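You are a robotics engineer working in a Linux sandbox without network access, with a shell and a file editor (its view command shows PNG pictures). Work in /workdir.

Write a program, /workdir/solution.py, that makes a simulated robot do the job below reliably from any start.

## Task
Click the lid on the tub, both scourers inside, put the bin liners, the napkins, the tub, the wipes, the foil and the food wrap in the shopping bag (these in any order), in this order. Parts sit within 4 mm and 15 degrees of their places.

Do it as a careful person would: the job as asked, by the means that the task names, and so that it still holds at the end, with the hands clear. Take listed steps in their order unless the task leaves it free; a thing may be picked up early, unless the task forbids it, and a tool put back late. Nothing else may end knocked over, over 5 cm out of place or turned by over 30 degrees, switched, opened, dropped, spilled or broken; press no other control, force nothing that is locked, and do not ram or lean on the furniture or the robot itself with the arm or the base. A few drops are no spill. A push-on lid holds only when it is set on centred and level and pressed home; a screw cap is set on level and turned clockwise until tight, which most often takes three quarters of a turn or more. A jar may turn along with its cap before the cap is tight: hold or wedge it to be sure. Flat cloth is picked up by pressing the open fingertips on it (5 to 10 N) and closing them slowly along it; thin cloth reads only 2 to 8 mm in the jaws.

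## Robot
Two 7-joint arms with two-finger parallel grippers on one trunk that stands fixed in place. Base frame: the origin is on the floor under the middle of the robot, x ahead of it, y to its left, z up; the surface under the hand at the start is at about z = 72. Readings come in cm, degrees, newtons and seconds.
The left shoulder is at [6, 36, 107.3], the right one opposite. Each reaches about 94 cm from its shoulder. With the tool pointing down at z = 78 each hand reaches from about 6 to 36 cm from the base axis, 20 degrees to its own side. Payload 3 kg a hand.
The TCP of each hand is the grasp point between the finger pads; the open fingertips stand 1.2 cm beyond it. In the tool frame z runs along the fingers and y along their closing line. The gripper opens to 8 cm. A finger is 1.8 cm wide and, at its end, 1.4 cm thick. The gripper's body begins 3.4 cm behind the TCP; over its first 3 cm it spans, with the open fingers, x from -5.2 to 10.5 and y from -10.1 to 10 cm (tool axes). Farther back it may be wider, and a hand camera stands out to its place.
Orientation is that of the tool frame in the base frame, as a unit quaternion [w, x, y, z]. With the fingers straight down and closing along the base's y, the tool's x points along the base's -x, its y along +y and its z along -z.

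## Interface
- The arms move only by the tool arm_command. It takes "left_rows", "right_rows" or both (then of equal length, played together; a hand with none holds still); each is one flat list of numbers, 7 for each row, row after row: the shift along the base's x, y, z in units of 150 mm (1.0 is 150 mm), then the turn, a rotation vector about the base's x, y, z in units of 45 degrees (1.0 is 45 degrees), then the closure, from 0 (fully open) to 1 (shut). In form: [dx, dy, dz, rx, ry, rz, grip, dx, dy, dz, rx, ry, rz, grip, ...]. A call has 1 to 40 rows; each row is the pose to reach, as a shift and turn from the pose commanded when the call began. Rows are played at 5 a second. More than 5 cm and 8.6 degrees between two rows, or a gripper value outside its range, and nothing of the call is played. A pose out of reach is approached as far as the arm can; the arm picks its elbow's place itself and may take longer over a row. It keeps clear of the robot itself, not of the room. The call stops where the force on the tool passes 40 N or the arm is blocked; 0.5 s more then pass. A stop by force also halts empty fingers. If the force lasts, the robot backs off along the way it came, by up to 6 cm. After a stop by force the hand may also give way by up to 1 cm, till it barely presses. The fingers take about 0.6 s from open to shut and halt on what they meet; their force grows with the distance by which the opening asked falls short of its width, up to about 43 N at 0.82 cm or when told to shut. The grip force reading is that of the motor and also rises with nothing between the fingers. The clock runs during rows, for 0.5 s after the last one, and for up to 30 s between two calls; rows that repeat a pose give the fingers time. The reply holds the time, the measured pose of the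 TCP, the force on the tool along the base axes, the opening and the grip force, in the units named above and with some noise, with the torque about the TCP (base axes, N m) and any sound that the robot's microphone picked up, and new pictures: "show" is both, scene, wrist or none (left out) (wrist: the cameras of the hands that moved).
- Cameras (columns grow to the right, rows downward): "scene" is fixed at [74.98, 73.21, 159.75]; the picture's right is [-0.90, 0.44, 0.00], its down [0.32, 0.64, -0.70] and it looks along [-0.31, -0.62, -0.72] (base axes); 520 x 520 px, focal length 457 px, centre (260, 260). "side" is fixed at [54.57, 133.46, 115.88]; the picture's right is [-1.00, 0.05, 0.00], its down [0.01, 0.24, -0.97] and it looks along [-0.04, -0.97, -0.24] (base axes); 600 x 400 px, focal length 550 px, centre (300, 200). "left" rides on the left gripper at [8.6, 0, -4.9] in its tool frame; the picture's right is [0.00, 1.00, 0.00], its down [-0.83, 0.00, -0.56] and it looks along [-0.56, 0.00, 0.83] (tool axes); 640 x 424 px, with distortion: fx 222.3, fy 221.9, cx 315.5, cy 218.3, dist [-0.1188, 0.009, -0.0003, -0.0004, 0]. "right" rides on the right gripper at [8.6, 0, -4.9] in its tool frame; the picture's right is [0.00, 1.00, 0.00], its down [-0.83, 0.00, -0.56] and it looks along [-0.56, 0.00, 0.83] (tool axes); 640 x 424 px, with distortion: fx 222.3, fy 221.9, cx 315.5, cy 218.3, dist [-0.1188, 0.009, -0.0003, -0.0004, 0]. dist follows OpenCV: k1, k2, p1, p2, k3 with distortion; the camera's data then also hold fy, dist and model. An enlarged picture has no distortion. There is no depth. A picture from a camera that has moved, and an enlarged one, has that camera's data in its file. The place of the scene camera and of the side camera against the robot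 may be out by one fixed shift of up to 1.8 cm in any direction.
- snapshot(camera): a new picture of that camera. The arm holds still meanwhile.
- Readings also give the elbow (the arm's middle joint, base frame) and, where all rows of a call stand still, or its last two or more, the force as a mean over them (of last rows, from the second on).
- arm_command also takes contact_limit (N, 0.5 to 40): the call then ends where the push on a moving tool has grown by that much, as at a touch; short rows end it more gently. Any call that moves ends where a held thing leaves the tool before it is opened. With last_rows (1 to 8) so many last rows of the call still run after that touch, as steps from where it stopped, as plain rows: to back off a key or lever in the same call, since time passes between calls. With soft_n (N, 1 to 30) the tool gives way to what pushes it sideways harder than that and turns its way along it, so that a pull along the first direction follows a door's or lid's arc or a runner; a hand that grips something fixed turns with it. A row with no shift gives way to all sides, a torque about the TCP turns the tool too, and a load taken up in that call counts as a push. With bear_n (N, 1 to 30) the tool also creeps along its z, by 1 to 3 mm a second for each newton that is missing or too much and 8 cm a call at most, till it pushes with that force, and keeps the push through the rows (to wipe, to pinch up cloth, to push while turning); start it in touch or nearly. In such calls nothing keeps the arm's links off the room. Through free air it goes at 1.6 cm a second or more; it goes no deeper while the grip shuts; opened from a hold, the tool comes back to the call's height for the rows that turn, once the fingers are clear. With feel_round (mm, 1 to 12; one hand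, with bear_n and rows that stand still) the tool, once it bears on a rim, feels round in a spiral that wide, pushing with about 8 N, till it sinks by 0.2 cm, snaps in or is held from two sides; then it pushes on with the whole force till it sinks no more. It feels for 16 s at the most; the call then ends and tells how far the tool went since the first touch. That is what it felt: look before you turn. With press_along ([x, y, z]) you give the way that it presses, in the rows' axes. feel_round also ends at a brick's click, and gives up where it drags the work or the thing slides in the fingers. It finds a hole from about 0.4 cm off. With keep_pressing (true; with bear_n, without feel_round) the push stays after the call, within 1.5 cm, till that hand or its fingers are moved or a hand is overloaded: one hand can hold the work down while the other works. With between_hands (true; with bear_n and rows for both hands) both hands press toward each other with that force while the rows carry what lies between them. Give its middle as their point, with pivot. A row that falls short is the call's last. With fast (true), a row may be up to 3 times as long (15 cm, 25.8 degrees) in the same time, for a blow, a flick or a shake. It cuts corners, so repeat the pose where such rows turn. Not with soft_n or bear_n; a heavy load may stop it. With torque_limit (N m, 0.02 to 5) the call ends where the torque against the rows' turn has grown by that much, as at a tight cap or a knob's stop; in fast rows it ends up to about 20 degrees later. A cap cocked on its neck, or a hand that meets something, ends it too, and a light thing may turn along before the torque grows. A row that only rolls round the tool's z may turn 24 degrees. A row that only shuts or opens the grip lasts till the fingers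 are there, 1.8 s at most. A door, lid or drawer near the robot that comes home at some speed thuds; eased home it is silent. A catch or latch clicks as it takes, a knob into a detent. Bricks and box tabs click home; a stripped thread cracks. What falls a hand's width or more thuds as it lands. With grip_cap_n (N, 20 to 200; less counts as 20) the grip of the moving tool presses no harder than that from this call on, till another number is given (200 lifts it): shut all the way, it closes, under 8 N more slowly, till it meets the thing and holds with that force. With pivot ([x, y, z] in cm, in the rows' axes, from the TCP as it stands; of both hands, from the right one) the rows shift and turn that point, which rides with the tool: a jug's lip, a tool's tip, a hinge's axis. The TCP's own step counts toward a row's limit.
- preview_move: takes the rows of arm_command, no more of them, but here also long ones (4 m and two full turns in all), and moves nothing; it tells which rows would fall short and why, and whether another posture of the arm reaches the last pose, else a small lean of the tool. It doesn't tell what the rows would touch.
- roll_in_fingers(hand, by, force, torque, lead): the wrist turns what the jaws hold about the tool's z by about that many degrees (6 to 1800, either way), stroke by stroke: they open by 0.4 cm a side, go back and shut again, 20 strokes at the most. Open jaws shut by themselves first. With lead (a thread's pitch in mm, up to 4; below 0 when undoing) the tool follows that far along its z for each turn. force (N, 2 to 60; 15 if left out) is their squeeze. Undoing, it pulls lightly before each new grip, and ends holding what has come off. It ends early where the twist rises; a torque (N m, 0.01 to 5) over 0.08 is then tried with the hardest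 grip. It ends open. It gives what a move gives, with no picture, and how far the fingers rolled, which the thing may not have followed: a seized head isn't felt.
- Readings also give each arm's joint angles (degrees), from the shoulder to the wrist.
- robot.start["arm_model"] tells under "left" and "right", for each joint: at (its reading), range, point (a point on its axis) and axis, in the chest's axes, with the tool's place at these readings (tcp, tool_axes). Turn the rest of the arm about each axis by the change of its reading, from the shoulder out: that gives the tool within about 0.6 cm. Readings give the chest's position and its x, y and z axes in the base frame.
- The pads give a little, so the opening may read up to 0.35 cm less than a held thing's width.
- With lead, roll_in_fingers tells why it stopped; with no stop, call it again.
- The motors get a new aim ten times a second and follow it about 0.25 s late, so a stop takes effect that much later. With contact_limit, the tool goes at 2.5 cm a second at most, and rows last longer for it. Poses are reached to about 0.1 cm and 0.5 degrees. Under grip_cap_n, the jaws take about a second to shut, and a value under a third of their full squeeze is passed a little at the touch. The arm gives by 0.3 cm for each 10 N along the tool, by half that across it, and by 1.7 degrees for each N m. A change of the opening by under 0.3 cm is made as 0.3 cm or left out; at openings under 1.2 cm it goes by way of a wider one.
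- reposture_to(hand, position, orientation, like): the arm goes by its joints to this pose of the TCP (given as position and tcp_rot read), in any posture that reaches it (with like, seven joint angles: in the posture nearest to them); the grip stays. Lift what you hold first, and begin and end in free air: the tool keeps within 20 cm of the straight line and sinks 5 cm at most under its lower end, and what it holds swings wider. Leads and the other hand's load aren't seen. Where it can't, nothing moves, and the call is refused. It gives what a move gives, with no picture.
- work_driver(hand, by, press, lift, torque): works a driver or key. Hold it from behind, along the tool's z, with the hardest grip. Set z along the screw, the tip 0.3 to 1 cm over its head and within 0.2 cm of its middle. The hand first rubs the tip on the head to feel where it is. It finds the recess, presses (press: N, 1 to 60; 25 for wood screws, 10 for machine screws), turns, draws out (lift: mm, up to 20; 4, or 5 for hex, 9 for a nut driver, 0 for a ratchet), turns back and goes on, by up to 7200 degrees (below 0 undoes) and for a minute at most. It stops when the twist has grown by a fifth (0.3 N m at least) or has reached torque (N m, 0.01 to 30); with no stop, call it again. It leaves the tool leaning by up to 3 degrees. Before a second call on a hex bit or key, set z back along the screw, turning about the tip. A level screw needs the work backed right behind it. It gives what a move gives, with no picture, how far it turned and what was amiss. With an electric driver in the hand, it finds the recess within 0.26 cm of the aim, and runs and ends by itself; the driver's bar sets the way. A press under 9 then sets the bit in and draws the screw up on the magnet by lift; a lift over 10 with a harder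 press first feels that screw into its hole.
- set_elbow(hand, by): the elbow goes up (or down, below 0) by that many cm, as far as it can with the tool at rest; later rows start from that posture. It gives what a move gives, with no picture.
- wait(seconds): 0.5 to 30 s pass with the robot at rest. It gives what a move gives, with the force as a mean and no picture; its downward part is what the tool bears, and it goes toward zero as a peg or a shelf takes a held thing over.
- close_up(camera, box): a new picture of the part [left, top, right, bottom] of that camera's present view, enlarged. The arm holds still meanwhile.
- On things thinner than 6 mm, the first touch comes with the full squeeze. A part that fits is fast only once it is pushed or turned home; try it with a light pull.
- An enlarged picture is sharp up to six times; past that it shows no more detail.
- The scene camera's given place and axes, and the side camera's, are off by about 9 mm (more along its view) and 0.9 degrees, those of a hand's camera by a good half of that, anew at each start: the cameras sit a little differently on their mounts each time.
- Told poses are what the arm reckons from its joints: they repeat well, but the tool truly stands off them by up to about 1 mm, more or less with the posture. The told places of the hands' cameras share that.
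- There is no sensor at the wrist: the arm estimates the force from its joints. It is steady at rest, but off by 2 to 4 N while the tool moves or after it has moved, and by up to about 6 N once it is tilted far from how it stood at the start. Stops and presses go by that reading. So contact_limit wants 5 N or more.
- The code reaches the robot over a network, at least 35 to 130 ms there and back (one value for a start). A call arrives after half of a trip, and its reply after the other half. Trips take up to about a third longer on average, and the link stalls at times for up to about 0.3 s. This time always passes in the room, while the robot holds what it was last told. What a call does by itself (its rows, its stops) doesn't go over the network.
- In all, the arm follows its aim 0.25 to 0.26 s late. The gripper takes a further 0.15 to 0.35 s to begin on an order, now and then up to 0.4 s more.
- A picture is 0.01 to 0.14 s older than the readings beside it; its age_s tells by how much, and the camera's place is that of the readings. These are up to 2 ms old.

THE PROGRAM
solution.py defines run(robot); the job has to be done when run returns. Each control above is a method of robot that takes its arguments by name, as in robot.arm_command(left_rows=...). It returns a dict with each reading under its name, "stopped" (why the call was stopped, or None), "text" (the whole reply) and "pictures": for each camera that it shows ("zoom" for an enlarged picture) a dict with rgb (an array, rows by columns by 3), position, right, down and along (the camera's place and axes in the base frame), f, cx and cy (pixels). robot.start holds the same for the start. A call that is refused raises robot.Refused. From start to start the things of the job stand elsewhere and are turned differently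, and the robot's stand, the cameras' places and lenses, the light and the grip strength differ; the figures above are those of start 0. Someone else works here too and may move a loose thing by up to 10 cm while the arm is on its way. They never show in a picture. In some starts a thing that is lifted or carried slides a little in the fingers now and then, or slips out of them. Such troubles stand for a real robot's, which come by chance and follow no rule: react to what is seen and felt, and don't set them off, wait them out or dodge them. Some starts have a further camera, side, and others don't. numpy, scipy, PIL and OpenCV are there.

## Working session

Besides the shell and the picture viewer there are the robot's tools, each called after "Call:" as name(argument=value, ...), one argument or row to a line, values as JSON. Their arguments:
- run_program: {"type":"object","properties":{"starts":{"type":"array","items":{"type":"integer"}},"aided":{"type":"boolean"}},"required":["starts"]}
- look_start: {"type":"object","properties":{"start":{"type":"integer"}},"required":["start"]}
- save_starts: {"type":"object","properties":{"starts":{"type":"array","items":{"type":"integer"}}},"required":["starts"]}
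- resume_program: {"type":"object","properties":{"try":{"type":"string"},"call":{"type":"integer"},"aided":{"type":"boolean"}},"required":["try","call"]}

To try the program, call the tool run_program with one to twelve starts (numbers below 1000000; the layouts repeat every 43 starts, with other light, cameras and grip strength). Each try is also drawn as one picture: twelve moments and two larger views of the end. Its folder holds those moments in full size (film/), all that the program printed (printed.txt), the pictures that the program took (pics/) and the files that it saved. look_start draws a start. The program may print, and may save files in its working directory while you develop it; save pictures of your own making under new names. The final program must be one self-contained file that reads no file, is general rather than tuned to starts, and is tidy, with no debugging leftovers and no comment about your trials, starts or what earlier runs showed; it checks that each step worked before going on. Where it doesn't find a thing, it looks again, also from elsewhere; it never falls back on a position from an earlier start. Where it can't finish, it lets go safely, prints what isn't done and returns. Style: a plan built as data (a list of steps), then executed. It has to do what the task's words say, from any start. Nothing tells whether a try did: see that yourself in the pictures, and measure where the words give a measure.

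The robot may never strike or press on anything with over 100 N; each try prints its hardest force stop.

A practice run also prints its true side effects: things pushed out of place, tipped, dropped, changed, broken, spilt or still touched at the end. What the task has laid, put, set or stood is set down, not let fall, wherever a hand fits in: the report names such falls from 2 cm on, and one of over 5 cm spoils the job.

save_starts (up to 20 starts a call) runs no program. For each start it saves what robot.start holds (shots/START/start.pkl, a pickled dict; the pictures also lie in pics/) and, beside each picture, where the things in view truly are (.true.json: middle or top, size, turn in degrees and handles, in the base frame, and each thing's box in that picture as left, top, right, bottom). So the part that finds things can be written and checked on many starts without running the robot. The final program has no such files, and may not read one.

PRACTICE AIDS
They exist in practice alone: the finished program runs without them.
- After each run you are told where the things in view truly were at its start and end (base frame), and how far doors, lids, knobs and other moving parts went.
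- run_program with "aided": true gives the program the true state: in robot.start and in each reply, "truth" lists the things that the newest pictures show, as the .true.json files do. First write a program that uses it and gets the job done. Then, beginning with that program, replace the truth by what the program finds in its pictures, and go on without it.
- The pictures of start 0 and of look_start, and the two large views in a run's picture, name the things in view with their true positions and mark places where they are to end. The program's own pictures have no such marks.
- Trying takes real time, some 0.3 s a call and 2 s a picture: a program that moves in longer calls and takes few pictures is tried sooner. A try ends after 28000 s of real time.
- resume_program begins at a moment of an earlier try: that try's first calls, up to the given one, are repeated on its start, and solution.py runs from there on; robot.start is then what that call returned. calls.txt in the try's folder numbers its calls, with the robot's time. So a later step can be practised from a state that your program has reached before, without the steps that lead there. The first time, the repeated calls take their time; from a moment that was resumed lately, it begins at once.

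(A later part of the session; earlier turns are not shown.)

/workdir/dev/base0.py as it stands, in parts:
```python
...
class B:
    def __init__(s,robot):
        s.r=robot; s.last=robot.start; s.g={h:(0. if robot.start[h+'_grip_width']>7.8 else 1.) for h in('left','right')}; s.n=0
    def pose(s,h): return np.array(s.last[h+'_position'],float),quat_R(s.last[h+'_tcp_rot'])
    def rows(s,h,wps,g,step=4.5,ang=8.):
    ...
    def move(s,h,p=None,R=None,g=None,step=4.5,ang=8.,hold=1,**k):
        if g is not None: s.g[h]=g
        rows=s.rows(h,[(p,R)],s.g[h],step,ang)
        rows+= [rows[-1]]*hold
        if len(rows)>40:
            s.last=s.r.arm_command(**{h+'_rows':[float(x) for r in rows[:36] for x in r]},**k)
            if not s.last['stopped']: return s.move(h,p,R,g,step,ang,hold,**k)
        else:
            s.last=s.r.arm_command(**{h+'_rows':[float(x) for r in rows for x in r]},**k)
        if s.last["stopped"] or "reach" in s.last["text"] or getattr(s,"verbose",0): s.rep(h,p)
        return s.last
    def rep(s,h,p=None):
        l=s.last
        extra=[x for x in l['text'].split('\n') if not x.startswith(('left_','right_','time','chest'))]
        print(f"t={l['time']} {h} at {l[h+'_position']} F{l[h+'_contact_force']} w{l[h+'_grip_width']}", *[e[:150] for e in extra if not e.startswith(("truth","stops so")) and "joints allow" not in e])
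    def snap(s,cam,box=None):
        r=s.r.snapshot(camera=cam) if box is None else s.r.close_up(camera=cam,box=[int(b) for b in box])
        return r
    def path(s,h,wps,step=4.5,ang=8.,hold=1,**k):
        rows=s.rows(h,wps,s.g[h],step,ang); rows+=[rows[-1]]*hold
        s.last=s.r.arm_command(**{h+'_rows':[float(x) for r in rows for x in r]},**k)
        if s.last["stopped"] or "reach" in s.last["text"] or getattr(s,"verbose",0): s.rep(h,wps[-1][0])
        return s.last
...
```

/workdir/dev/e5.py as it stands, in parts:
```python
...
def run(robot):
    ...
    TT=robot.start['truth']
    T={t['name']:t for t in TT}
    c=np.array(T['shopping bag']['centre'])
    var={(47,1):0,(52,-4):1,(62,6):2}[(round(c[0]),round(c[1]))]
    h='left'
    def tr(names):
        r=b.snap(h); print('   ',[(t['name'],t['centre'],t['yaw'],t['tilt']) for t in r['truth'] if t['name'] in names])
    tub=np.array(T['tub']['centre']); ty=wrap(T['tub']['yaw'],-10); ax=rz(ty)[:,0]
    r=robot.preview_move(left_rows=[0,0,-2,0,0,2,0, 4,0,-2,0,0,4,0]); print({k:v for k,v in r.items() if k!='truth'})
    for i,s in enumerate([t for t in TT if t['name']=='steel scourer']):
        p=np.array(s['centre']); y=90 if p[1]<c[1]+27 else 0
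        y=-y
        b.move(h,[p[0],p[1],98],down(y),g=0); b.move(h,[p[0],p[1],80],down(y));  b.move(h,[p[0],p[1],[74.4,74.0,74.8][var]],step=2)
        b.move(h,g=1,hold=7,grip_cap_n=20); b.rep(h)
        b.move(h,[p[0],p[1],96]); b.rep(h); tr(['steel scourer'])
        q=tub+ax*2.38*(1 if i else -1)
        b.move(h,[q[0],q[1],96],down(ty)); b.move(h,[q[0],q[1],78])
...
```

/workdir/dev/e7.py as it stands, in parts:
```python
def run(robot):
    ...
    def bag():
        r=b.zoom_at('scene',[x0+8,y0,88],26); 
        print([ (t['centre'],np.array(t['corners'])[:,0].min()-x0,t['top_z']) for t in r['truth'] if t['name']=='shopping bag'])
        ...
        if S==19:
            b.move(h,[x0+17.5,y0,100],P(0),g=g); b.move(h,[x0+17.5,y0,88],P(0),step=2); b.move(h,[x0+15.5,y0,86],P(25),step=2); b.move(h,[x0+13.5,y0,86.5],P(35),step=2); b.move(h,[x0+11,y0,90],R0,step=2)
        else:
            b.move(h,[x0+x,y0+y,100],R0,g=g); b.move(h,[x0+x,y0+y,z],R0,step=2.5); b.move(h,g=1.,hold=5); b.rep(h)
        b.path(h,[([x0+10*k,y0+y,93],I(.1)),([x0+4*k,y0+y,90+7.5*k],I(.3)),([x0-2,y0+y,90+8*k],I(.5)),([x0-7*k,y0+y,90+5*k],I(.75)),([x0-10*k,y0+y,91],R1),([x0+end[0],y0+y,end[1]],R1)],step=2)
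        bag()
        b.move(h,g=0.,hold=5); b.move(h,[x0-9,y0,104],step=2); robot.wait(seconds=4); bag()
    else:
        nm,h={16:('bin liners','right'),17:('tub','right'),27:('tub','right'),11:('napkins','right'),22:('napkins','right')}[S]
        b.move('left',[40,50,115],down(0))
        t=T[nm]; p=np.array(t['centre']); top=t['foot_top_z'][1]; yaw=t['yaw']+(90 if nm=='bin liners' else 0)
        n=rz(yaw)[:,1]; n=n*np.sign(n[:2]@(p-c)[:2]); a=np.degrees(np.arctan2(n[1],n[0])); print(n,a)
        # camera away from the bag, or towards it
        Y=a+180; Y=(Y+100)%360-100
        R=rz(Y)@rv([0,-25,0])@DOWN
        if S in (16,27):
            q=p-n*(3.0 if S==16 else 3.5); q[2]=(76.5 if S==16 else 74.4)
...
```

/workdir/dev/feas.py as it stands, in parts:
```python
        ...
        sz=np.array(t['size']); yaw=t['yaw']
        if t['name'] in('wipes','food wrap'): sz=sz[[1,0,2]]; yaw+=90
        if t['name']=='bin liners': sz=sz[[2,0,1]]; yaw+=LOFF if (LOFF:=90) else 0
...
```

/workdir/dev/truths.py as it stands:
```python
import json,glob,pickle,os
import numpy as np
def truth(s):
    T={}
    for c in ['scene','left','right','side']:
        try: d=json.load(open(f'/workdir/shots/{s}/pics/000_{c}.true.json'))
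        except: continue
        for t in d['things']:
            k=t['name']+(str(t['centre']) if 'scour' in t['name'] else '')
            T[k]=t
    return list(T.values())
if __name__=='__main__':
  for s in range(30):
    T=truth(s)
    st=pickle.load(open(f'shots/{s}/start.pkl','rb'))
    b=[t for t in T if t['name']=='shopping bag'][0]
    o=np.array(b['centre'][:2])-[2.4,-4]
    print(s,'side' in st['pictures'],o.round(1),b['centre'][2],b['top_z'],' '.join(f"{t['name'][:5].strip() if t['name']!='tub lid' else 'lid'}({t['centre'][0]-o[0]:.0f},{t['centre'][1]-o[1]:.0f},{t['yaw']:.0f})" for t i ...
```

View /tmp/a.png

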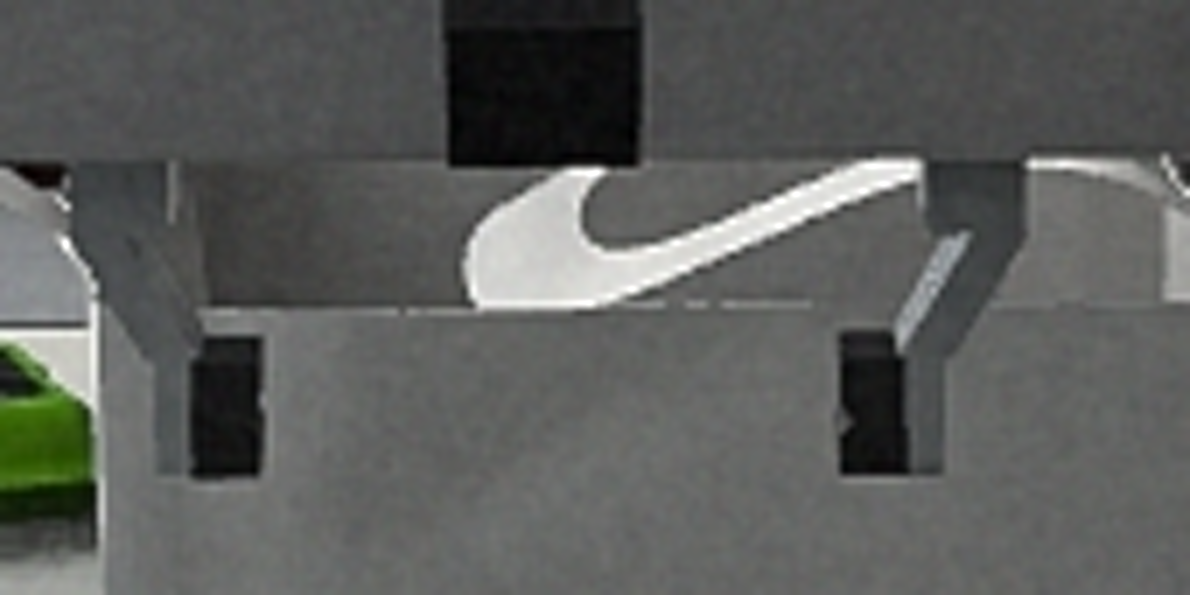

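```bash
mkdir -p /workdir/src; cd /workdir/src; cat > a_geometry.py <<'EOF'
"""Close the scourer tub and pack the shopping bag.

Lengths are in cm, angles in degrees, forces in N, all in the robot's base frame.
"""
from dataclasses import dataclass, replace
from itertools import product

import cv2
import numpy as np
from scipy import ndimage
from scipy.optimize import least_squares
from scipy.spatial.transform import Rotation

# --------------------------------------------------------------------------- shapes

TABLE_Z = 72.0
UP = np.array([0.0, 0.0, 1.0])


def vec(*values):
    return np.array(values, float)


def unit(v):
    return v / np.linalg.norm(v)


def about(axis, degrees):
    """Rotation matrix about axis 0, 1 or 2."""
    c, s = np.cos(np.radians(degrees)), np.sin(np.radians(degrees))
    i, j = (axis + 1) % 3, (axis + 2) % 3
    m = np.eye(3)
    m[i, i], m[i, j], m[j, i], m[j, j] = c, -s, s, c
    return m


def heading(yaw):
    return about(2, yaw)[:, 0]


def bearing(v):
    return np.degrees(np.arctan2(v[1], v[0]))


def nearest_turn(angle, to, period=360.0):
    return (angle - to + period / 2) % period - period / 2 + to


def shell(xs, ys, zs, spacing):
    """Points on the surface of the box that spans the three ranges."""
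    axes = [np.linspace(a, b, int(np.ceil(abs(b - a) / spacing)) + 1) for a, b in (xs, ys, zs)]
    points = np.array(list(product(*axes)))
    return points[((points == [xs[0], ys[0], zs[0]]) | (points == [xs[1], ys[1], zs[1]])).any(1)]


@dataclass(frozen=True, eq=False)
class Solid:
    """An upright box, or a roll lying along its length; yaw is the heading of the length."""
    centre: np.ndarray
    yaw: float
    size: np.ndarray
    roll: bool = False

    @property
    def bottom(self):
        return self.centre[2] - self.size[2] / 2

    @property
    def top(self):
        return self.centre[2] + self.size[2] / 2

    def shifted(self, by):
        return replace(self, centre=self.centre + by)

    def outer(self, points):
        return np.asarray(points, float) @ about(2, self.yaw).T + self.centre

    def inner(self, points):
        return (np.asarray(points, float) - self.centre) @ about(2, self.yaw)

    def surface(self, spacing=2.5):
        half = self.size / 2
        points = shell(*zip(-half, half), spacing)
        if self.roll:
            points[:, 1:] *= half[1] / np.maximum(np.hypot(*points[:, 1:].T), half[1])[:, None]
        return self.outer(points)

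    def distance(self, points):
        """Signed distance from each point to the surface."""
        q = np.abs(self.inner(points))
        if self.roll:
            q = np.stack([q[..., 0], np.hypot(q[..., 1], q[..., 2])], -1) - self.size[:2] / 2
        else:
            q = q - self.size / 2
        return np.linalg.norm(np.maximum(q, 0), axis=-1) + np.minimum(q.max(-1), 0)


def gap(points, solids):
    return min((solid.distance(points).min() for solid in solids), default=np.inf)


# --------------------------------------------------------------------------- the hand

FINGERS_DOWN = np.diag([-1.0, 1.0, -1.0])
MAX_OPENING = 8.0
CAMERA_AT = vec(8.6, 0.0, -4.9)
HAND_BODY = np.vstack([
    shell((-2.0, 2.0), (-10.1, 10.1), (-6.0, -3.4), 2.1),
    shell((-2.8, 2.8), (-10.1, 10.1), (-11.0, -6.5), 2.9),
    shell((-5.2, -3.0), (-1.8, 1.8), (-9.0, -5.0), 2.2),
    shell((7.3, 10.5), (-1.3, 1.3), (-8.0, -4.3), 2.0),
    shell((-2.8, 2.8), (-9.0, 9.0), (-15.0, -12.0), 3.0),
    shell((-4.0, 4.0), (-4.0, 4.0), (-24.0, -15.0), 4.0)])
FINGER = np.array([(x, y, z)
                   for z, ys in ((1.2, (0, 0.7, 1.45)), (0.4, (0, 1.45)), (-0.45, (0, 1.45)),
                                 (-1.3, (1.0, 2.0)), (-2.1, (1.2, 2.55)), (-3.4, (1.2, 2.55)))
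                   for y in ys for x in (-0.9, 0.9)])
SHOULDERS = {'left': vec(6.0, 36.0, 107.3), 'right': vec(6.0, -36.0, 107.3)}
WRIST_MIDDLE = {'left': -45.0, 'right': 45.0}


@dataclass(frozen=True, eq=False)
class Pose:
    """A pose of the TCP. Pitch leans the hand about its closing line and raises the camera."""
    at: np.ndarray
    yaw: float
    pitch: float = 0.0
    roll: float = 0.0

    @property
    def axes(self):
        return about(2, self.yaw) @ about(0, self.roll) @ about(1, self.pitch) @ FINGERS_DOWN

    def shifted(self, by):
        return replace(self, at=self.at + by)

    def level_with(self, z):
        return replace(self, at=vec(self.at[0], self.at[1], z))

    def towards(self, other, t):
        return Pose(*(a + t * (b - a) for a, b in zip(vars(self).values(), vars(other).values())))

    def fingers(self, opening):
        finger = FINGER + [0, opening / 2, 0]
        return np.vstack([finger, finger * [1, -1, 1]]) @ self.axes.T + self.at

    def wrist(self, hand):
        """Centre of the wrist, and the way from the shoulder to it across the tool."""
        along = self.axes[:, 2]
        flange = self.at - 21.0 * along
        out = flange - SHOULDERS[hand]
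        out = unit(out - along * (out @ along))
        return flange - 8.8 * out, out

    def body(self, hand):
        centre, out = self.wrist(hand)
        along = self.axes[:, 2]
        housing = centre + np.array(list(product((-5, 0, 5), (-5, 0, 5), (4.5,)))) @ [
            out, np.cross(along, out), along]
        return np.vstack([HAND_BODY @ self.axes.T + self.at, housing])

    def wound(self, hand):
        """The same pose, with its yaw counted the way the last joint can turn."""
        middle = bearing(self.at - SHOULDERS[hand]) + WRIST_MIDDLE[hand]
        return replace(self, yaw=nearest_turn(self.yaw, middle))

    def strain(self, hand):
        """0 for an easy pose, over 1 for one that the arm cannot take."""
        stretch = np.linalg.norm(self.wrist(hand)[0] - SHOULDERS[hand])
        twist = abs(self.wound(hand).yaw - bearing(self.at - SHOULDERS[hand]) - WRIST_MIDDLE[hand])
        return max(0.0, (stretch - 62.0) / 7.5, (26.0 - stretch) / 6.5, (twist - 120.0) / 34.0)
EOF
cat > /workdir/dev/pack.py <<'EOF'
import sys; sys.path.insert(0,'/workdir/src')
from a_geometry import *
SZ={'foil':(21.5,4.2,4.2,0,3.3),'wrap':(21,4.2,4.2,1,2.7),'liners':(8.5,5.2,5.2,1,3.2),'napkins':(11,5.6,4.2,0,3.2),'tub':(10.8,5.8,4.4,0,2.3),'wipes':(12.7,5.9,3.3,0,2.0)}
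def wall(P):
    P=P[P[:,2]<18.5]; return min((10.9-abs(P[:,0])).min(),(15.9-abs(P[:,1])).min())
def ev(order,X,z0s,verbose=False,prev=()):
    inb=list(prev); out=[]
    for nm,(u,v,psi,roll,d),z0 in zip(order,X,z0s):
        L,W,H,rd,g=SZ[nm]; s=Solid(vec(u,v,z0+H/2),psi,vec(L,W,H),bool(rd))
        roll=roll*rd
        p=Pose(s.centre+heading(psi)*d+about(2,psi)@about(0,roll)@UP*(g-H/2),psi,0,roll)
        B=HAND_BODY@p.axes.T+p.at; F=p.fingers(W+0.7); S=s.surface(1.5)
        lay=[o for o in inb if o.top>z0+1.2]
        c=[wall(B),wall(S),gap(F,inb)+.3,gap(B,inb+[s]),B[:,2].min(),gap(S,lay)]
        out.append(min(c)-0.002*abs(roll)-0.01*abs(d)); inb.append(s)
        if verbose: print(nm,np.round([u,v,psi,roll,d],1),'hand-wall,thing-wall,finger,body,floor,thing',np.round(c,2))
    return np.array(out),inb
if __name__=='__main__':
  rng=np.random.default_rng(0)
  X0={'wrap':[1.1,-6.2,42,10,0],'liners':[-2.8,7.7,42,-15,0],'foil':[-.6,.7,42,0,0]}
  for order in (['wrap','liners','foil'],['foil','wrap','liners'],['liners','foil','wrap']):
    X=np.array([X0[n] for n in order],float); f=lambda X:-np.log(np.exp(-6*ev(order,X,[0]*3)[0]).sum())/6
    best=f(X)
    for it in range(9000):
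        Y=X+rng.normal(size=X.shape)*[.5,.5,3,4,.5]*rng.choice([1,.3,.1])*(rng.random(X.shape)<.4); Y[:,3]=Y[:,3].clip(-24,24); Y[:,4]=Y[:,4].clip(-2,2)
        v=f(Y)
        if v>best: best,X=v,Y
    print(order,best); ev(order,X,[0]*3,True)
EOF
cd /workdir; time python3 dev/pack.py
```

```text
['wrap', 'liners', 'foil'] 0.6554645216141165
wrap [ 0.5 -7.  38.2 -9.3  1.3] hand-wall,thing-wall,finger,body,floor,thing [1.09 0.87  inf 1.9  4.41  inf]
liners [-2.9  8.  44.3 21.5 -0.1] hand-wall,thing-wall,finger,body,floor,thing [0.84 3.04 5.79 0.84 2.61 8.79]
foil [-0.   0.9 41.7  0.   1.6] hand-wall,thing-wall,finger,body,floor,thing [0.96 1.43 0.91 1.58 6.7  1.78]
['foil', 'wrap', 'liners'] 0.2771865364192401
foil [ 0.   1.1 33.  -0.  -0.8] hand-wall,thing-wall,finger,body,floor,thing [0.74 0.7   inf 2.5  6.7   inf]
wrap [ 1.4 -6.4 45.4 -3.2 -0. ] hand-wall,thing-wall,finger,body,floor,thing [0.62 0.63 0.62 1.41 5.53 0.76]
liners [-1.8  8.4 58.6 10.6  0.3] hand-wall,thing-wall,finger,body,floor,thing [0.35 2.55 0.34 0.47 4.67 0.82]
['liners', 'foil', 'wrap'] 0.22207254574025861
liners [-1.4  8.1 49.6 15.  -0.8] hand-wall,thing-wall,finger,body,floor,thing [1.08 2.91  inf 1.4  3.85  inf]
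foil [-1.7 -0.4 48.9 -0.   1.3] hand-wall,thing-wall,finger,body,floor,thing [0.56 0.53 0.54 1.58 6.7  0.57]
wrap [ 1.4 -6.  48.7  2.2 -0.8] hand-wall,thing-wall,finger,body,floor,thing [0.27 0.74 0.27 1.9  5.71 1.88]
real	0m25.153s
user	0m25.101s
sys	0m0.083s
```

```bash
cd /workdir; cat > dev/pack2.py <<'EOF'
import sys; sys.path.insert(0,'/workdir/dev')
from pack import *
_,base=ev(['wrap','liners','foil'],np.array([[.5,-6.9,39,-10,0],[-2.8,8,44,21,0],[0,.8,42,0,0]]),[0]*3,True)
def stab(s,sup):
    g=np.array(list(product(np.linspace(-.47,.47,25),np.linspace(-.45,.45,13),[-.5])))*s.size
    P=s.outer(g); d=np.min([o.distance(P) for o in sup],0); C=P[d<.25][:,:2]
    if len(C)<3: return -3
    return cv2.pointPolygonTest(cv2.convexHull(C.astype('f')),tuple(s.centre[:2]),True)
def f(X,v=False):
    c,inb=ev(['napkins','tub','wipes'],X,[4.2,4.2,8.6],v,base)
    under=[gap(s.surface(1.2),base[1:2])+.6 for s in inb[3:5]]
    st=[stab(inb[3],base),stab(inb[4],base),stab(inb[5],inb[3:5])]
    if v: print(st,under)
    a=np.r_[c-.1*abs(X[:,4]),np.array(st)*.45,under]
    return -np.log(np.exp(-5*a).sum())/5
rng=np.random.default_rng(int(sys.argv[1]))
for X in ([[3.4,3.1,-25,0,0],[-3.4,-3.1,155,0,0],[0,0,55,0,0]],[[-3.4,-3.1,155,0,0],[3.4,3.1,-25,0,0],[0,0,55,0,0]],[[2.4,2.1,-50,0,0],[-2.4,-3.1,130,0,0],[0,0,45,0,0]],[[1.4,3.1,-70,0,0],[-2.4,-5.1,110,0,0],[0,0,45,0,0]]):
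    X=np.array(X,float); best=f(X)
    for it in range(4000):
        Y=X+rng.normal(size=X.shape)*[.7,.7,6,0,.5]*rng.choice([1,.3,.1])*(rng.random(X.shape)<.4); Y[:,4]=Y[:,4].clip(-2,2)
        v=f(Y)
        if v>best: best,X=v,Y
    print(best); f(X,True)
EOF
time python3 dev/pack2.py 0
```

```text
wrap [  0.5  -6.9  39.  -10.    0. ] hand-wall,thing-wall,finger,body,floor,thing [0.47 0.84  inf 1.9  4.29  inf]
liners [-2.8  8.  44.  21.   0. ] hand-wall,thing-wall,finger,body,floor,thing [0.76 3.08 5.59 0.63 2.71 8.61]
foil [ 0.   0.8 42.   0.   0. ] hand-wall,thing-wall,finger,body,floor,thing [2.06 1.51 0.56 1.59 6.7  1.61]
0.7735549916870175
napkins [  3.5   1.9 -24.5   0.   -0.9] hand-wall,thing-wall,finger,body,floor,thing [ 1.52  1.24  2.3   2.4  10.8    inf]
tub [ -4.1  -4.5 180.1   0.    0.4] hand-wall,thing-wall,finger,body,floor,thing [1.24 1.4  1.26 1.3  9.9  1.24]
wipes [ 0.1  1.5 50.   0.  -0.1] hand-wall,thing-wall,finger,body,floor,thing [ 1.36  4.47  1.3   2.1  14.     inf]
[2.519999919679405, 2.610000119632635, 2.655000203433391] [np.float64(1.0808066220482746), np.float64(5.490693267579058)]
0.8360255088314643
napkins [-2.800e+00 -4.300e+00  1.544e+02  0.000e+00 -1.000e-01] hand-wall,thing-wall,finger,body,floor,thing [ 1.26  1.9   2.3   2.4  10.8    inf]
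tub [4.2 2.6 0.4 0.  0.2] hand-wall,thing-wall,finger,body,floor,thing [1.3  1.28 1.27 1.3  9.9  1.5 ]
wipes [ 0.1  0.3 49.6  0.  -0.2] hand-wall,thing-wall,finger,body,floor,thing [ 1.36  4.4   1.36  2.1  14.     inf]
[2.51999998033746, 2.610000086959651, 2.6549998373955424] [np.float64(4.1114174728622315), np.float64(1.3071599482986378)]
0.6227135916502126
napkins [  3.7   2.3 -22.    0.   -0.3] hand-wall,thing-wall,finger,body,floor,thing [ 1.04  1.04  2.3   2.4  10.8    inf]
tub [ -3.   -4.9 153.6   0.    0.2] hand-wall,thing-wall,finger,body,floor,thing [0.8  1.82 0.8  1.3  9.9  3.26]
wipes [-0.6  0.8 43.5  0.   0.2] hand-wall,thing-wall,finger,body,floor,thing [ 1.43  3.62  1.43  2.1  14.     inf]
[2.5200000462684664, 2.6100000164391095, 2.6549999153739114] [np.float64(0.9521060314067554), np.float64(4.566062102659944)]
0.6829007117868515
napkins [  3.6   2.1 -27.9   0.   -1.2] hand-wall,thing-wall,finger,body,floor,thing [ 1.22  1.17  2.3   2.4  10.8    inf]
tub [ -0.9  -5.7 131.3   0.   -0.6] hand-wall,thing-wall,finger,body,floor,thing [0.98 4.25 0.98 1.3  9.9  1.54]
wipes [ 1.2  0.8 25.5  0.  -0. ] hand-wall,thing-wall,finger,body,floor,thing [ 2.07  2.66  1.3   2.1  14.     inf]
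[2.520000125264719, 2.60999990968311, 2.6549999901401145] [np.float64(1.0104253864810477), np.float64(4.169576991146642)]
real	0m35.898s
user	0m35.916s
sys	0m0.071s
```

```bash
cd /workdir/src; python3 - <<'EOF'
s=open('a_geometry.py').read()
s=s.replace('''from dataclasses import dataclass, replace
from itertools import product
''','''import heapq
from dataclasses import dataclass, field, replace
from functools import lru_cache
from itertools import count, islice, product
''')
s=s.replace('''def shell(xs, ys, zs, spacing):''','''@lru_cache(maxsize=None)
def shell(xs, ys, zs, spacing):''')
s=s.replace('''        points = shell(*zip(-half, half), spacing)
''','''        points = shell(*zip(-half, half), spacing).copy()
''')
s=s.replace('''        return np.linalg.norm(np.maximum(q, 0), axis=-1) + np.minimum(q.max(-1), 0)

''','''        return np.linalg.norm(np.maximum(q, 0), axis=-1) + np.minimum(q.max(-1), 0)

    def height_at(self, points):
        """Height of the upper side under each point; 0 beside the solid."""
        q = np.abs(self.inner(points))
        half = self.size / 2
        rise = np.sqrt(np.maximum(half[1] ** 2 - q[:, 1] ** 2, 0)) if self.roll else half[2]
        return np.where((q[:, :2] < half[:2]).all(1), self.centre[2] + rise, 0.0)

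''')
s=s.replace('''    return min((solid.distance(points).min() for solid in solids), default=np.inf)
''','''    """Least distance from the points to any of the solids, counted up to 5 cm."""
    low, high = points.min(0) - 5.0, points.max(0) + 5.0
    near = [s for s in solids
            if np.linalg.norm(s.centre - s.centre.clip(low, high)) < np.linalg.norm(s.size) / 2]
    return min([5.0] + [solid.distance(points).min() for solid in near])
''')
s=s.replace('''    def fingers(self, opening):''','''    def away_from(self, other):
        """Distance and turn between two poses."""
        turn = vec(self.yaw - other.yaw, self.pitch - other.pitch, self.roll - other.roll)
        return np.linalg.norm(self.at - other.at), np.linalg.norm(turn)

    def fingers(self, opening):''')
open('a_geometry.py','w').write(s)
EOF
cat > b_world.py <<'EOF'


# --------------------------------------------------------------------------- the things

@dataclass(frozen=True)
class Kind:
    size: tuple
    depth: float            # how far under its top the TCP takes it
    roll: bool = False

    def at(self, x, y, yaw, bottom=TABLE_Z):
        return Solid(vec(x, y, bottom + self.size[2] / 2), yaw, vec(*self.size), self.roll)


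KINDS = {
    'tub': Kind((10.8, 5.8, 2.1), 0.5),
    'lid': Kind((10.8, 5.8, 2.9), 0.7),
    'closed tub': Kind((10.8, 5.8, 4.4), 2.1),
    'first scourer': Kind((4.2, 4.2, 3.4), 0.8),
    'second scourer': Kind((4.2, 4.2, 3.4), 0.8),
    'bin liners': Kind((8.5, 5.2, 5.2), 2.0, roll=True),
    'napkins': Kind((11.0, 5.6, 4.2), 1.0),
    'wipes': Kind((12.7, 5.9, 3.3), 1.3),
    'foil': Kind((21.5, 4.2, 4.2), 0.9),
    'food wrap': Kind((21.0, 4.2, 4.2), 1.5, roll=True),
}
SCOURERS = ('first scourer', 'second scourer')
POCKET_OFFSET = 2.38        # of each pocket from the middle of the tub
LID_SEAT = 1.5              # height of the step that the lid clicks down to
BAG = Kind((22.0, 32.0, 18.0), 0.0)
BAG_FLOOR = 0.3
HANDLE_SIZE = vec(13.6, 14.4, 6.0)
TRAVEL_Z = 98.0


class Setback(Exception):
    """Something went wrong that another try may put right."""


@dataclass
class World:
    """What the robot believes about the table."""
    table: Solid = None
    bag: Solid = None
    loose: dict = field(default_factory=dict)       # things on the table
    packed: dict = field(default_factory=dict)      # things in the bag, in the bag's frame
    seated: dict = field(default_factory=dict)      # scourers in the tub: -1 or 1, the end

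    def from_bag(self, solid):
        return replace(solid, centre=self.bag.outer(solid.centre), yaw=solid.yaw + self.bag.yaw)

    def pack(self, name, solid):
        self.packed[name] = replace(solid, centre=self.bag.inner(solid.centre),
                                    yaw=solid.yaw - self.bag.yaw)

    def contents(self):
        return [self.from_bag(solid) for solid in self.packed.values()]

    def handles(self):
        """The room that the handles take when both hang outwards."""
        reach = (BAG.size[0] + HANDLE_SIZE[0]) / 2
        return [self.from_bag(Solid(vec(side * reach, 0, 7.5), 0.0, HANDLE_SIZE)) for side in (-1, 1)]

    def furniture(self):
        """The sill along the table's far edge and the window behind it, with a margin."""
        edge = self.table.size[0] / 2
        return [Solid(self.table.outer([edge + start + 20, 0, 0]), self.table.yaw, vec(40, 400, 2 * height))
                for start, height in ((-0.5, 5.7), (3.5, 150.0))]

    def others(self, *names):
        return [solid for name, solid in self.loose.items() if name not in names]

    def obstacles(self, *names):
        return self.others(*names) + [replace(self.bag, size=self.bag.size + 0.6)] + self.furniture()

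    def on_table(self, solid, margin):
        corners = self.table.inner(solid.surface(50.0))[:, :2]
        return (np.abs(corners) < self.table.size[:2] / 2 - margin).all()

    def room_in_bag(self, points):
        """Least distance from the points under the rim to the bag's walls."""
        inside = self.bag.inner(points[points[:, 2] < self.bag.top + 0.5])
        return (self.bag.size[:2] / 2 - 0.1 - np.abs(inside[:, :2])).min(initial=5.0)

    def rested_in_bag(self, solid):
        """The solid lowered onto what is in the bag, and how far its middle is from tipping."""
        under = solid.outer(solid.size * shell((-0.5, 0.5), (-0.5, 0.5), (0.0, 0.0), 0.06))
        heights = np.max([np.full(len(under), TABLE_Z + BAG_FLOOR)]
                         + [other.height_at(under) for other in self.contents()], axis=0)
        support = cv2.convexHull(under[heights > heights.max() - 0.35, :2].astype(np.float32))
        margin = cv2.pointPolygonTest(support, tuple(solid.centre[:2]), True)
        return solid.shifted(UP * (heights.max() - solid.bottom)), margin
EOF
cat > c_planner.py <<'EOF'


# --------------------------------------------------------------------------- planning

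@dataclass(frozen=True)
class Grip:
    """How the hand sits on a level thing: along it, over its middle, and leaning."""
    along: float
    rise: float
    pitch: float

    def offset(self, yaw, roll):
        return about(2, yaw) @ about(0, roll) @ vec(self.along, 0, self.rise)

    def pose(self, solid, yaw, roll=0.0):
        return Pose(solid.centre + self.offset(yaw, roll), yaw, self.pitch, roll)

    def held(self, solid, pose):
        """Where the solid is with the hand at that pose."""
        return replace(solid, centre=pose.at - self.offset(pose.yaw, pose.roll), yaw=pose.yaw)


@dataclass(frozen=True, eq=False)
class Goal:
    """A place for a thing; `beside` names the things that it is meant to touch there."""
    solid: Solid
    cost: float = 0.0
    in_bag: bool = False
    beside: tuple = ()


@dataclass(frozen=True, eq=False)
class Way:
    """Four poses that lead from the travel height down to a thing or its place."""
    cost: float
    hand: str
    high: Pose
    hover: Pose
    near: Pose
    end: Pose
    opening: float
    grip: Grip = None
    goal: Goal = None

    @property
    def poses(self):
        return [self.high, self.hover, self.near, self.end]


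PITCHES = (0, 15, -15, 28, -28, 40)
ROLLS = (0, 10, -10, 21, -21)
SIDESTEPS = [vec(0, 0, 0)] + [8.0 * heading(angle) for angle in range(0, 360, 45)]


def tightness(clearance):
    return 4.0 * max(0.0, 1.2 - clearance) ** 2 if clearance > 0.05 else np.inf


def effort(hand, poses):
    strain = max(pose.strain(hand) for pose in poses)
    return 2.0 * strain ** 2 if strain < 1.0 else np.inf


def cheapest_first(rough, work_out):
    """Yield work_out(option) by rising cost, given (lower bound of the cost, option) pairs."""
    order = count()
    heap = sorted((cost, next(order), False, option) for cost, option in rough if cost < np.inf)
    while heap:
        cost, _, done, option = heapq.heappop(heap)
        if done:
            yield cost, option
            continue
        extra, result = work_out(option)
        if extra < np.inf:
            heapq.heappush(heap, (cost + extra, next(order), True, result))


def between(start, end, spacing=3.5):
    distance, turn = start.away_from(end)
    steps = int(np.ceil(max(distance / spacing, turn / 15.0, 1.0)))
    return [start.towards(end, (i + 1) / steps) for i in range(steps)]


class Planner:
    """Chooses hands, grips and ways that stay clear of everything the world knows of."""

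    def __init__(self, world, arms):
        self.world, self.arms = world, arms

    def detour(self, hand, pose):
        distance, turn = self.arms.pose[hand].away_from(pose.wound(hand))
        return 0.004 * distance + 0.002 * turn

    def swept(self, hand, poses, opening, load=None):
        """Points of the hand, and of the (grip, solid) that it holds, at all the poses."""
        points = [part for pose in poses for part in (pose.body(hand), pose.fingers(opening))]
        if load:
            points += [load[0].held(load[1], pose).surface() for pose in poses]
        return np.vstack(points)

    def brushing(self, points):
        """Cost of coming close to the handles, which give way."""
        clearance = gap(points, self.world.handles())
        return 1.5 * max(0.0, 1.0 - clearance) if clearance > -2.6 else np.inf

    def way_down(self, hand, end, opening, obstacles, load=None):
        """The best way from the travel height to a pose near the table."""
        def work_out(step):
            near = end.shifted(3.6 * UP)
            hover = near.shifted(3.6 * UP + step)
            high = hover.level_with(TRAVEL_Z)
            poses = [end, near] + between(near, hover) + between(hover, high)
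            cost = effort(hand, poses)
            if cost < np.inf:
                points = self.swept(hand, poses[2:], opening, load)
                cost += tightness(gap(points, obstacles)) + self.brushing(
                    np.vstack([points, end.body(hand), near.body(hand)]))
            return cost, (high, hover, near, end)

        rough = [(0.5 * step.any(), step) for step in SIDESTEPS]
        cost, poses = next(cheapest_first(rough, work_out), (np.inf, [end] * 4))
        return Way(cost, hand, *poses, opening)

    def way_on_table(self, hand, grip, solid, end, ignored):
        """The way to take a solid from the table or to set it down there."""
        obstacles = self.world.obstacles(*ignored)
        width = solid.size[1]
        slack = min(1.3, (MAX_OPENING - width) / 2, gap(end.fingers(width), obstacles) / 2 + 0.1)
        body = end.body(hand)
        clearance = min(gap(body, obstacles), gap(body, [solid]) + 0.4, body[:, 2].min() - TABLE_Z)
        cost = tightness(clearance) + tightness(slack + 0.15)
        if cost == np.inf or slack < 0.25 or end.fingers(width + 2 * slack)[:, 2].min() < TABLE_Z + 0.12:
            return Way(np.inf, hand, *[end] * 4, width)
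        way = self.way_down(hand, end, width + 2 * slack, obstacles, (grip, solid))
        return replace(way, cost=way.cost + cost, grip=grip)

    def way_in_bag(self, hand, grip, solid, end):
        """The way to set a solid down in the bag: in through the middle, then aside."""
        opening = solid.size[1] + 0.7
        contents = self.world.contents()
        body, fingers = end.body(hand), end.fingers(opening)
        outline = np.vstack([body, fingers, solid.surface()])
        clearance = min(self.world.room_in_bag(outline), gap(body, contents + [solid]) + 0.2,
                        gap(fingers, contents) + 0.4, body[:, 2].min() - TABLE_Z - BAG_FLOOR)
        if clearance < 0.05:
            return Way(np.inf, hand, *[end] * 4, opening)
        inward = (self.world.bag.centre - solid.centre) * [1, 1, 0]
        step = max((inward * part for part in (0.0, 0.15, 0.3)),
                   key=lambda step: self.world.room_in_bag(outline + step))
        clear_of = max([solid.bottom] + [other.top for other in contents])
        near = end.shifted(UP * max(2.0, clear_of + 0.8 - solid.bottom))
        hover = near.shifted(step + UP)
        high = hover.level_with(TRAVEL_Z)
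        cost = tightness(clearance) + effort(hand, [high, hover, end])
        return Way(cost, hand, high, hover, near, end, opening, grip)

    def ways_to_put(self, name, hand, grip, goals):
        """Ways to set down the thing as it is held, the best first."""
        def work_out(option):
            goal, end = option
            if goal.in_bag:
                way = self.way_in_bag(hand, grip, goal.solid, end)
            else:
                way = self.way_on_table(hand, grip, goal.solid, end, (name,) + goal.beside)
            return way.cost, replace(way, goal=goal)

        rough = []
        for goal, flip in product(goals, (0, 180)):
            for roll in ROLLS if goal.solid.roll and goal.in_bag else (0,):
                end = grip.pose(goal.solid, goal.solid.yaw + flip, roll).wound(hand)
                if end.strain(hand) < 1.0:
                    rough.append((goal.cost + 0.01 * abs(roll) + self.detour(hand, end), (goal, end)))
        return (replace(way, cost=cost) for cost, way in cheapest_first(rough, work_out))

    def ways_to_take(self, name, solid, goals=None):
        """Ways to take the thing, each with a way to set it down at one of the goals."""
        @lru_cache(maxsize=None)
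        def onward(hand, grip):
            return next(self.ways_to_put(name, hand, grip, goals), None)

        def work_out(option):
            hand, grip, end = option
            take = self.way_on_table(hand, grip, solid, end, (name,))
            if goals is None or take.cost == np.inf:
                return take.cost, (take, None)
            put = onward(hand, grip)
            return (take.cost + put.cost if put else np.inf), (take, put)

        ball = name in SCOURERS
        yaws = range(0, 360, 30) if ball else (solid.yaw, solid.yaw + 180)
        spare = solid.size[0] / 2 - 2.5
        shifts = [s for s in (0, 1.2, -1.2, 2.5, -2.5, 5, -5) if abs(s) <= max(spare, 0)]
        rise = solid.size[2] / 2 - KINDS[name].depth
        rough = []
        for hand, yaw, shift, pitch, roll in product(SHOULDERS, yaws, shifts, PITCHES,
                                                     ROLLS if solid.roll else (0,)):
            grip = Grip(shift, rise, pitch)
            end = grip.pose(solid, yaw, roll).wound(hand)
            if end.strain(hand) < 1.0:
                cost = 0.04 * abs(pitch) + 0.03 * abs(roll) + 0.3 * abs(shift) + self.detour(hand, end)
                rough.append((cost + 0.3 * (hand != self.arms.working), (hand, grip, end)))
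        return cheapest_first(rough, work_out)

    def transfer(self, name, goals, limit=np.inf):
        """The best way to take the thing to a goal that the arm can really follow, or None."""
        for cost, (take, put) in islice(self.ways_to_take(name, self.world.loose[name], goals), 12):
            if cost > limit:
                break
            if self.arms.can_follow(take.hand, take.poses + [take.high] + put.poses):
                return take
        return None

    def placement(self, name, hand, grip, goals):
        ways = islice(self.ways_to_put(name, hand, grip, goals), 8)
        return next((way for way in ways if self.arms.can_follow(hand, way.poses)), None)

    def bag_goals(self, solid, slot, anywhere=False):
        """Steady places in the bag near a slot (x, y, yaw, layer height) of the bag's frame."""
        x, y, yaw, height = slot
        xs, ys, turns = (0, 0.8, -0.8), (0, 0.8, -0.8), (0, 7, -7)
        places = [(x + dx, y + dy, yaw + turn) for dx, dy, turn in product(xs, ys, turns)]
        if anywhere:
            places = product(np.arange(-4.5, 5, 1.5), np.arange(-9, 9.1, 1.5), range(0, 180, 15))
        goals = []
        for u, v, angle in places:
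            there = self.world.from_bag(replace(solid, centre=vec(u, v, 0), yaw=angle))
            clearance = self.world.room_in_bag(there.surface(50.0))
            if clearance < 0.2:
                continue
            there, margin = self.world.rested_in_bag(there)
            over = max(0.0, there.bottom - TABLE_Z - BAG_FLOOR - height)
            off = np.hypot(u - x, v - y) + 0.1 * abs(nearest_turn(angle, yaw, 180) - yaw)
            cost = min(0.5 * off, 2.0) + over + tightness(margin / 1.6)
            if cost < np.inf and there.top < self.world.bag.top - 1:
                goals.append(Goal(there, cost, in_bag=True))
        return sorted(goals, key=lambda goal: goal.cost)[:60]

    def is_handy(self, name, solid, hand):
        """Whether that hand can come straight down on the solid with room to spare."""
        grip = Grip(0.0, solid.size[2] / 2 - KINDS[name].depth, 0.0)
        ends = [grip.pose(solid, solid.yaw + flip).wound(hand) for flip in (0, 180)]
        return any(self.way_on_table(hand, grip, solid, end, (name,)).cost < 1.5
                   for end in ends if end.strain(hand) < 0.8)

    def free_spots(self, name, solid, hands):
        """Places on the table, near where the solid is, that are handy for one of the hands."""
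        def work_out(there):
            free = (self.world.on_table(there, 2.5)
                    and gap(there.surface(), self.world.obstacles(name)) > 2.5
                    and any(self.is_handy(name, there, hand) for hand in hands))
            return (0.0 if free else np.inf), there

        table = self.world.table
        xs, ys = (np.arange(-half + 6, half - 5, 4.0) for half in table.size[:2] / 2)
        rough = []
        for x, y, yaw in product(xs, ys, range(0, 180, 30)):
            there = replace(solid, centre=table.outer([x, y, solid.size[2] / 2]), yaw=yaw)
            rough.append((0.04 * np.linalg.norm((there.centre - solid.centre)[:2]), there))
        return [Goal(there, cost) for cost, there in islice(cheapest_first(rough, work_out), 80)]

    def shove(self, name):
        """A way down behind the thing and a push that brings it where it can be taken, or None."""
        solid = self.world.loose[name]
        firm = self.world.others(name) + self.world.furniture()
        yielding = [replace(self.world.bag, size=self.world.bag.size - 3.0)]

        def work_out(option):
            hand, end, push = option
            body = end.body(hand)
            points = np.vstack([body, end.fingers(opening)])
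            if body[:, 2].min() < TABLE_Z + 0.4 or gap(points, firm + yielding) < 0.1:
                return np.inf, None
            way = self.way_down(hand, end, opening, firm + yielding)
            cost = way.cost + 2.0 * max(0.0, 0.5 - gap(points, [self.world.bag]))
            cost += effort(hand, [end.shifted(push)])
            cost += tightness(gap(np.vstack([points + push, points + push + 6 * UP]), firm[-2:] + yielding))
            if cost == np.inf or not self.world.on_table(solid.shifted(push), 1.0):
                return np.inf, None
            return cost + onward(tuple(push)), (way, push)

        @lru_cache(maxsize=None)
        def onward(push):
            there = solid.shifted(push)
            crowding = max(0.0, 0.5 - gap(there.surface(1.5), self.world.others(name)))
            return 2.0 * crowding + next(self.ways_to_take(name, there), (np.inf,))[0]

        opening = min(4.8, solid.size[0] - 3.0)
        rough = []
        for hand, side, flip, lean, length in product(SHOULDERS, (90, -90), (0, 180), (0, 15, 25, 35),
                                                      (4.0, 6.0, 8.5)):
            direction = heading(solid.yaw + side)
            behind = solid.size[1] / 2 + 1.2 - 0.022 * lean - 0.3 * solid.roll
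            height = solid.size[2] * 0.85 if solid.roll else max(2.3, solid.size[2] * 0.6)
            at = solid.centre - behind * direction + UP * (height - solid.size[2] / 2)
            end = Pose(at, solid.yaw + side + flip, -lean if flip else lean).wound(hand)
            if end.strain(hand) < 1.0:
                rough.append((0.02 * lean + 0.15 * length, (hand, end, length * direction)))
        for _, (way, push) in islice(cheapest_first(rough, work_out), 8):
            if self.arms.can_follow(way.hand, way.poses + [way.end.shifted(push)]):
                return way, push
        return None

    def handle_arc(self):
        """A hand and the poses that swing the near handle from over the opening to outside."""
        arc = [(15, 100, 0), (15, 87, 0), (10, 93, 0.1), (4, 97.5, 0.3), (-2, 98, 0.5), (-7, 95, 0.75),
               (-10, 91, 1), (-11, 88, 1), (-9, 102, 1)]
        bag = self.world.bag
        rough = []
        for hand, side, pitch, turned in product(SHOULDERS, (1, -1), (0, 20, -20), (False, True)):
            first = Pose(bag.centre, bag.yaw + 90 * side, pitch, 20 * side).wound(hand)
            last = replace(first, roll=0)
            if turned:
                last = replace(last, yaw=first.yaw - 90 * side, pitch=45)
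            poses = [replace(first.towards(last, t),
                             at=bag.outer([x - bag.size[0] / 2, 0, z - bag.centre[2]]))
                     for x, z, t in arc]
            cost = effort(hand, poses) + 0.1 * abs(pitch) + turned + self.detour(hand, poses[0])
            rough.append((cost, (hand, poses)))
        options = cheapest_first(rough, lambda option: (0.0 if self.arms.can_follow(*option) else np.inf,
                                                        option))
        return next(options, (None, None))[1]

    def viewpoint(self, target, height, avoid=(), hands=tuple(SHOULDERS)):
        """A hand and a pose that look down at the target, away from earlier camera places."""
        rough = []
        for hand, back, yaw in product(hands, (0.15, 0.35, 0.6), range(0, 360, 30)):
            camera = vec(target[0], target[1], TABLE_Z + height) - back * height * heading(yaw)
            pose = Pose(camera - about(2, yaw) @ FINGERS_DOWN @ CAMERA_AT, yaw).wound(hand)
            cost = effort(hand, [pose]) + back + 2 * self.detour(hand, pose)
            cost += 0.3 * (hand != self.arms.working)
            cost += sum(0.15 * max(0.0, 20.0 - np.linalg.norm(camera - other)) for other in avoid)
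            rough.append((cost, (hand, pose, camera)))

        def work_out(option):
            hand, pose, camera = option
            cost = 0.0
            if self.world.table:
                cost += tightness(gap(pose.body(hand), self.world.furniture()) - 2.0)
            if self.world.bag and self.world.bag.distance(target) > 0:
                sight = camera + np.linspace(0, 0.9, 30)[:, None] * (target - camera)
                cost += 1.5 * max(0.0, 2.0 - gap(sight, [self.world.bag]))
                cost += 0.4 * max(0.0, 2.0 - gap(sight, self.world.handles()))
            return cost, (hand, pose)

        options = (option for _, option in islice(cheapest_first(rough, work_out), 8))
        return next(((hand, pose) for hand, pose in options if self.arms.can_follow(hand, [pose])), None)

    def is_clear(self, hand, start, end, opening, name=None, load=None):
        """Whether the hand may go straight from one pose to the other."""
        poses = between(start, end)
        points = self.swept(hand, poses, opening, load)
        return (effort(hand, poses) < np.inf and gap(points, self.world.obstacles(name)) > 1.0
                and gap(points, self.world.handles()) > 0.5)
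EOF
cat > d_arms.py <<'EOF'


# --------------------------------------------------------------------------- moving

GRIP_FORCE = 20
TOUCH_FORCE = 8
PARKED = {'left': Pose(vec(32, 48, 134), 0.0), 'right': Pose(vec(32, -48, 134), 0.0)}


class Arms:
    """Turns poses into rows and keeps the latest readings."""

    def __init__(self, robot):
        self.robot = robot
        self.closure = dict.fromkeys(SHOULDERS, 0.0)
        self.working = None
        self.pose = {}
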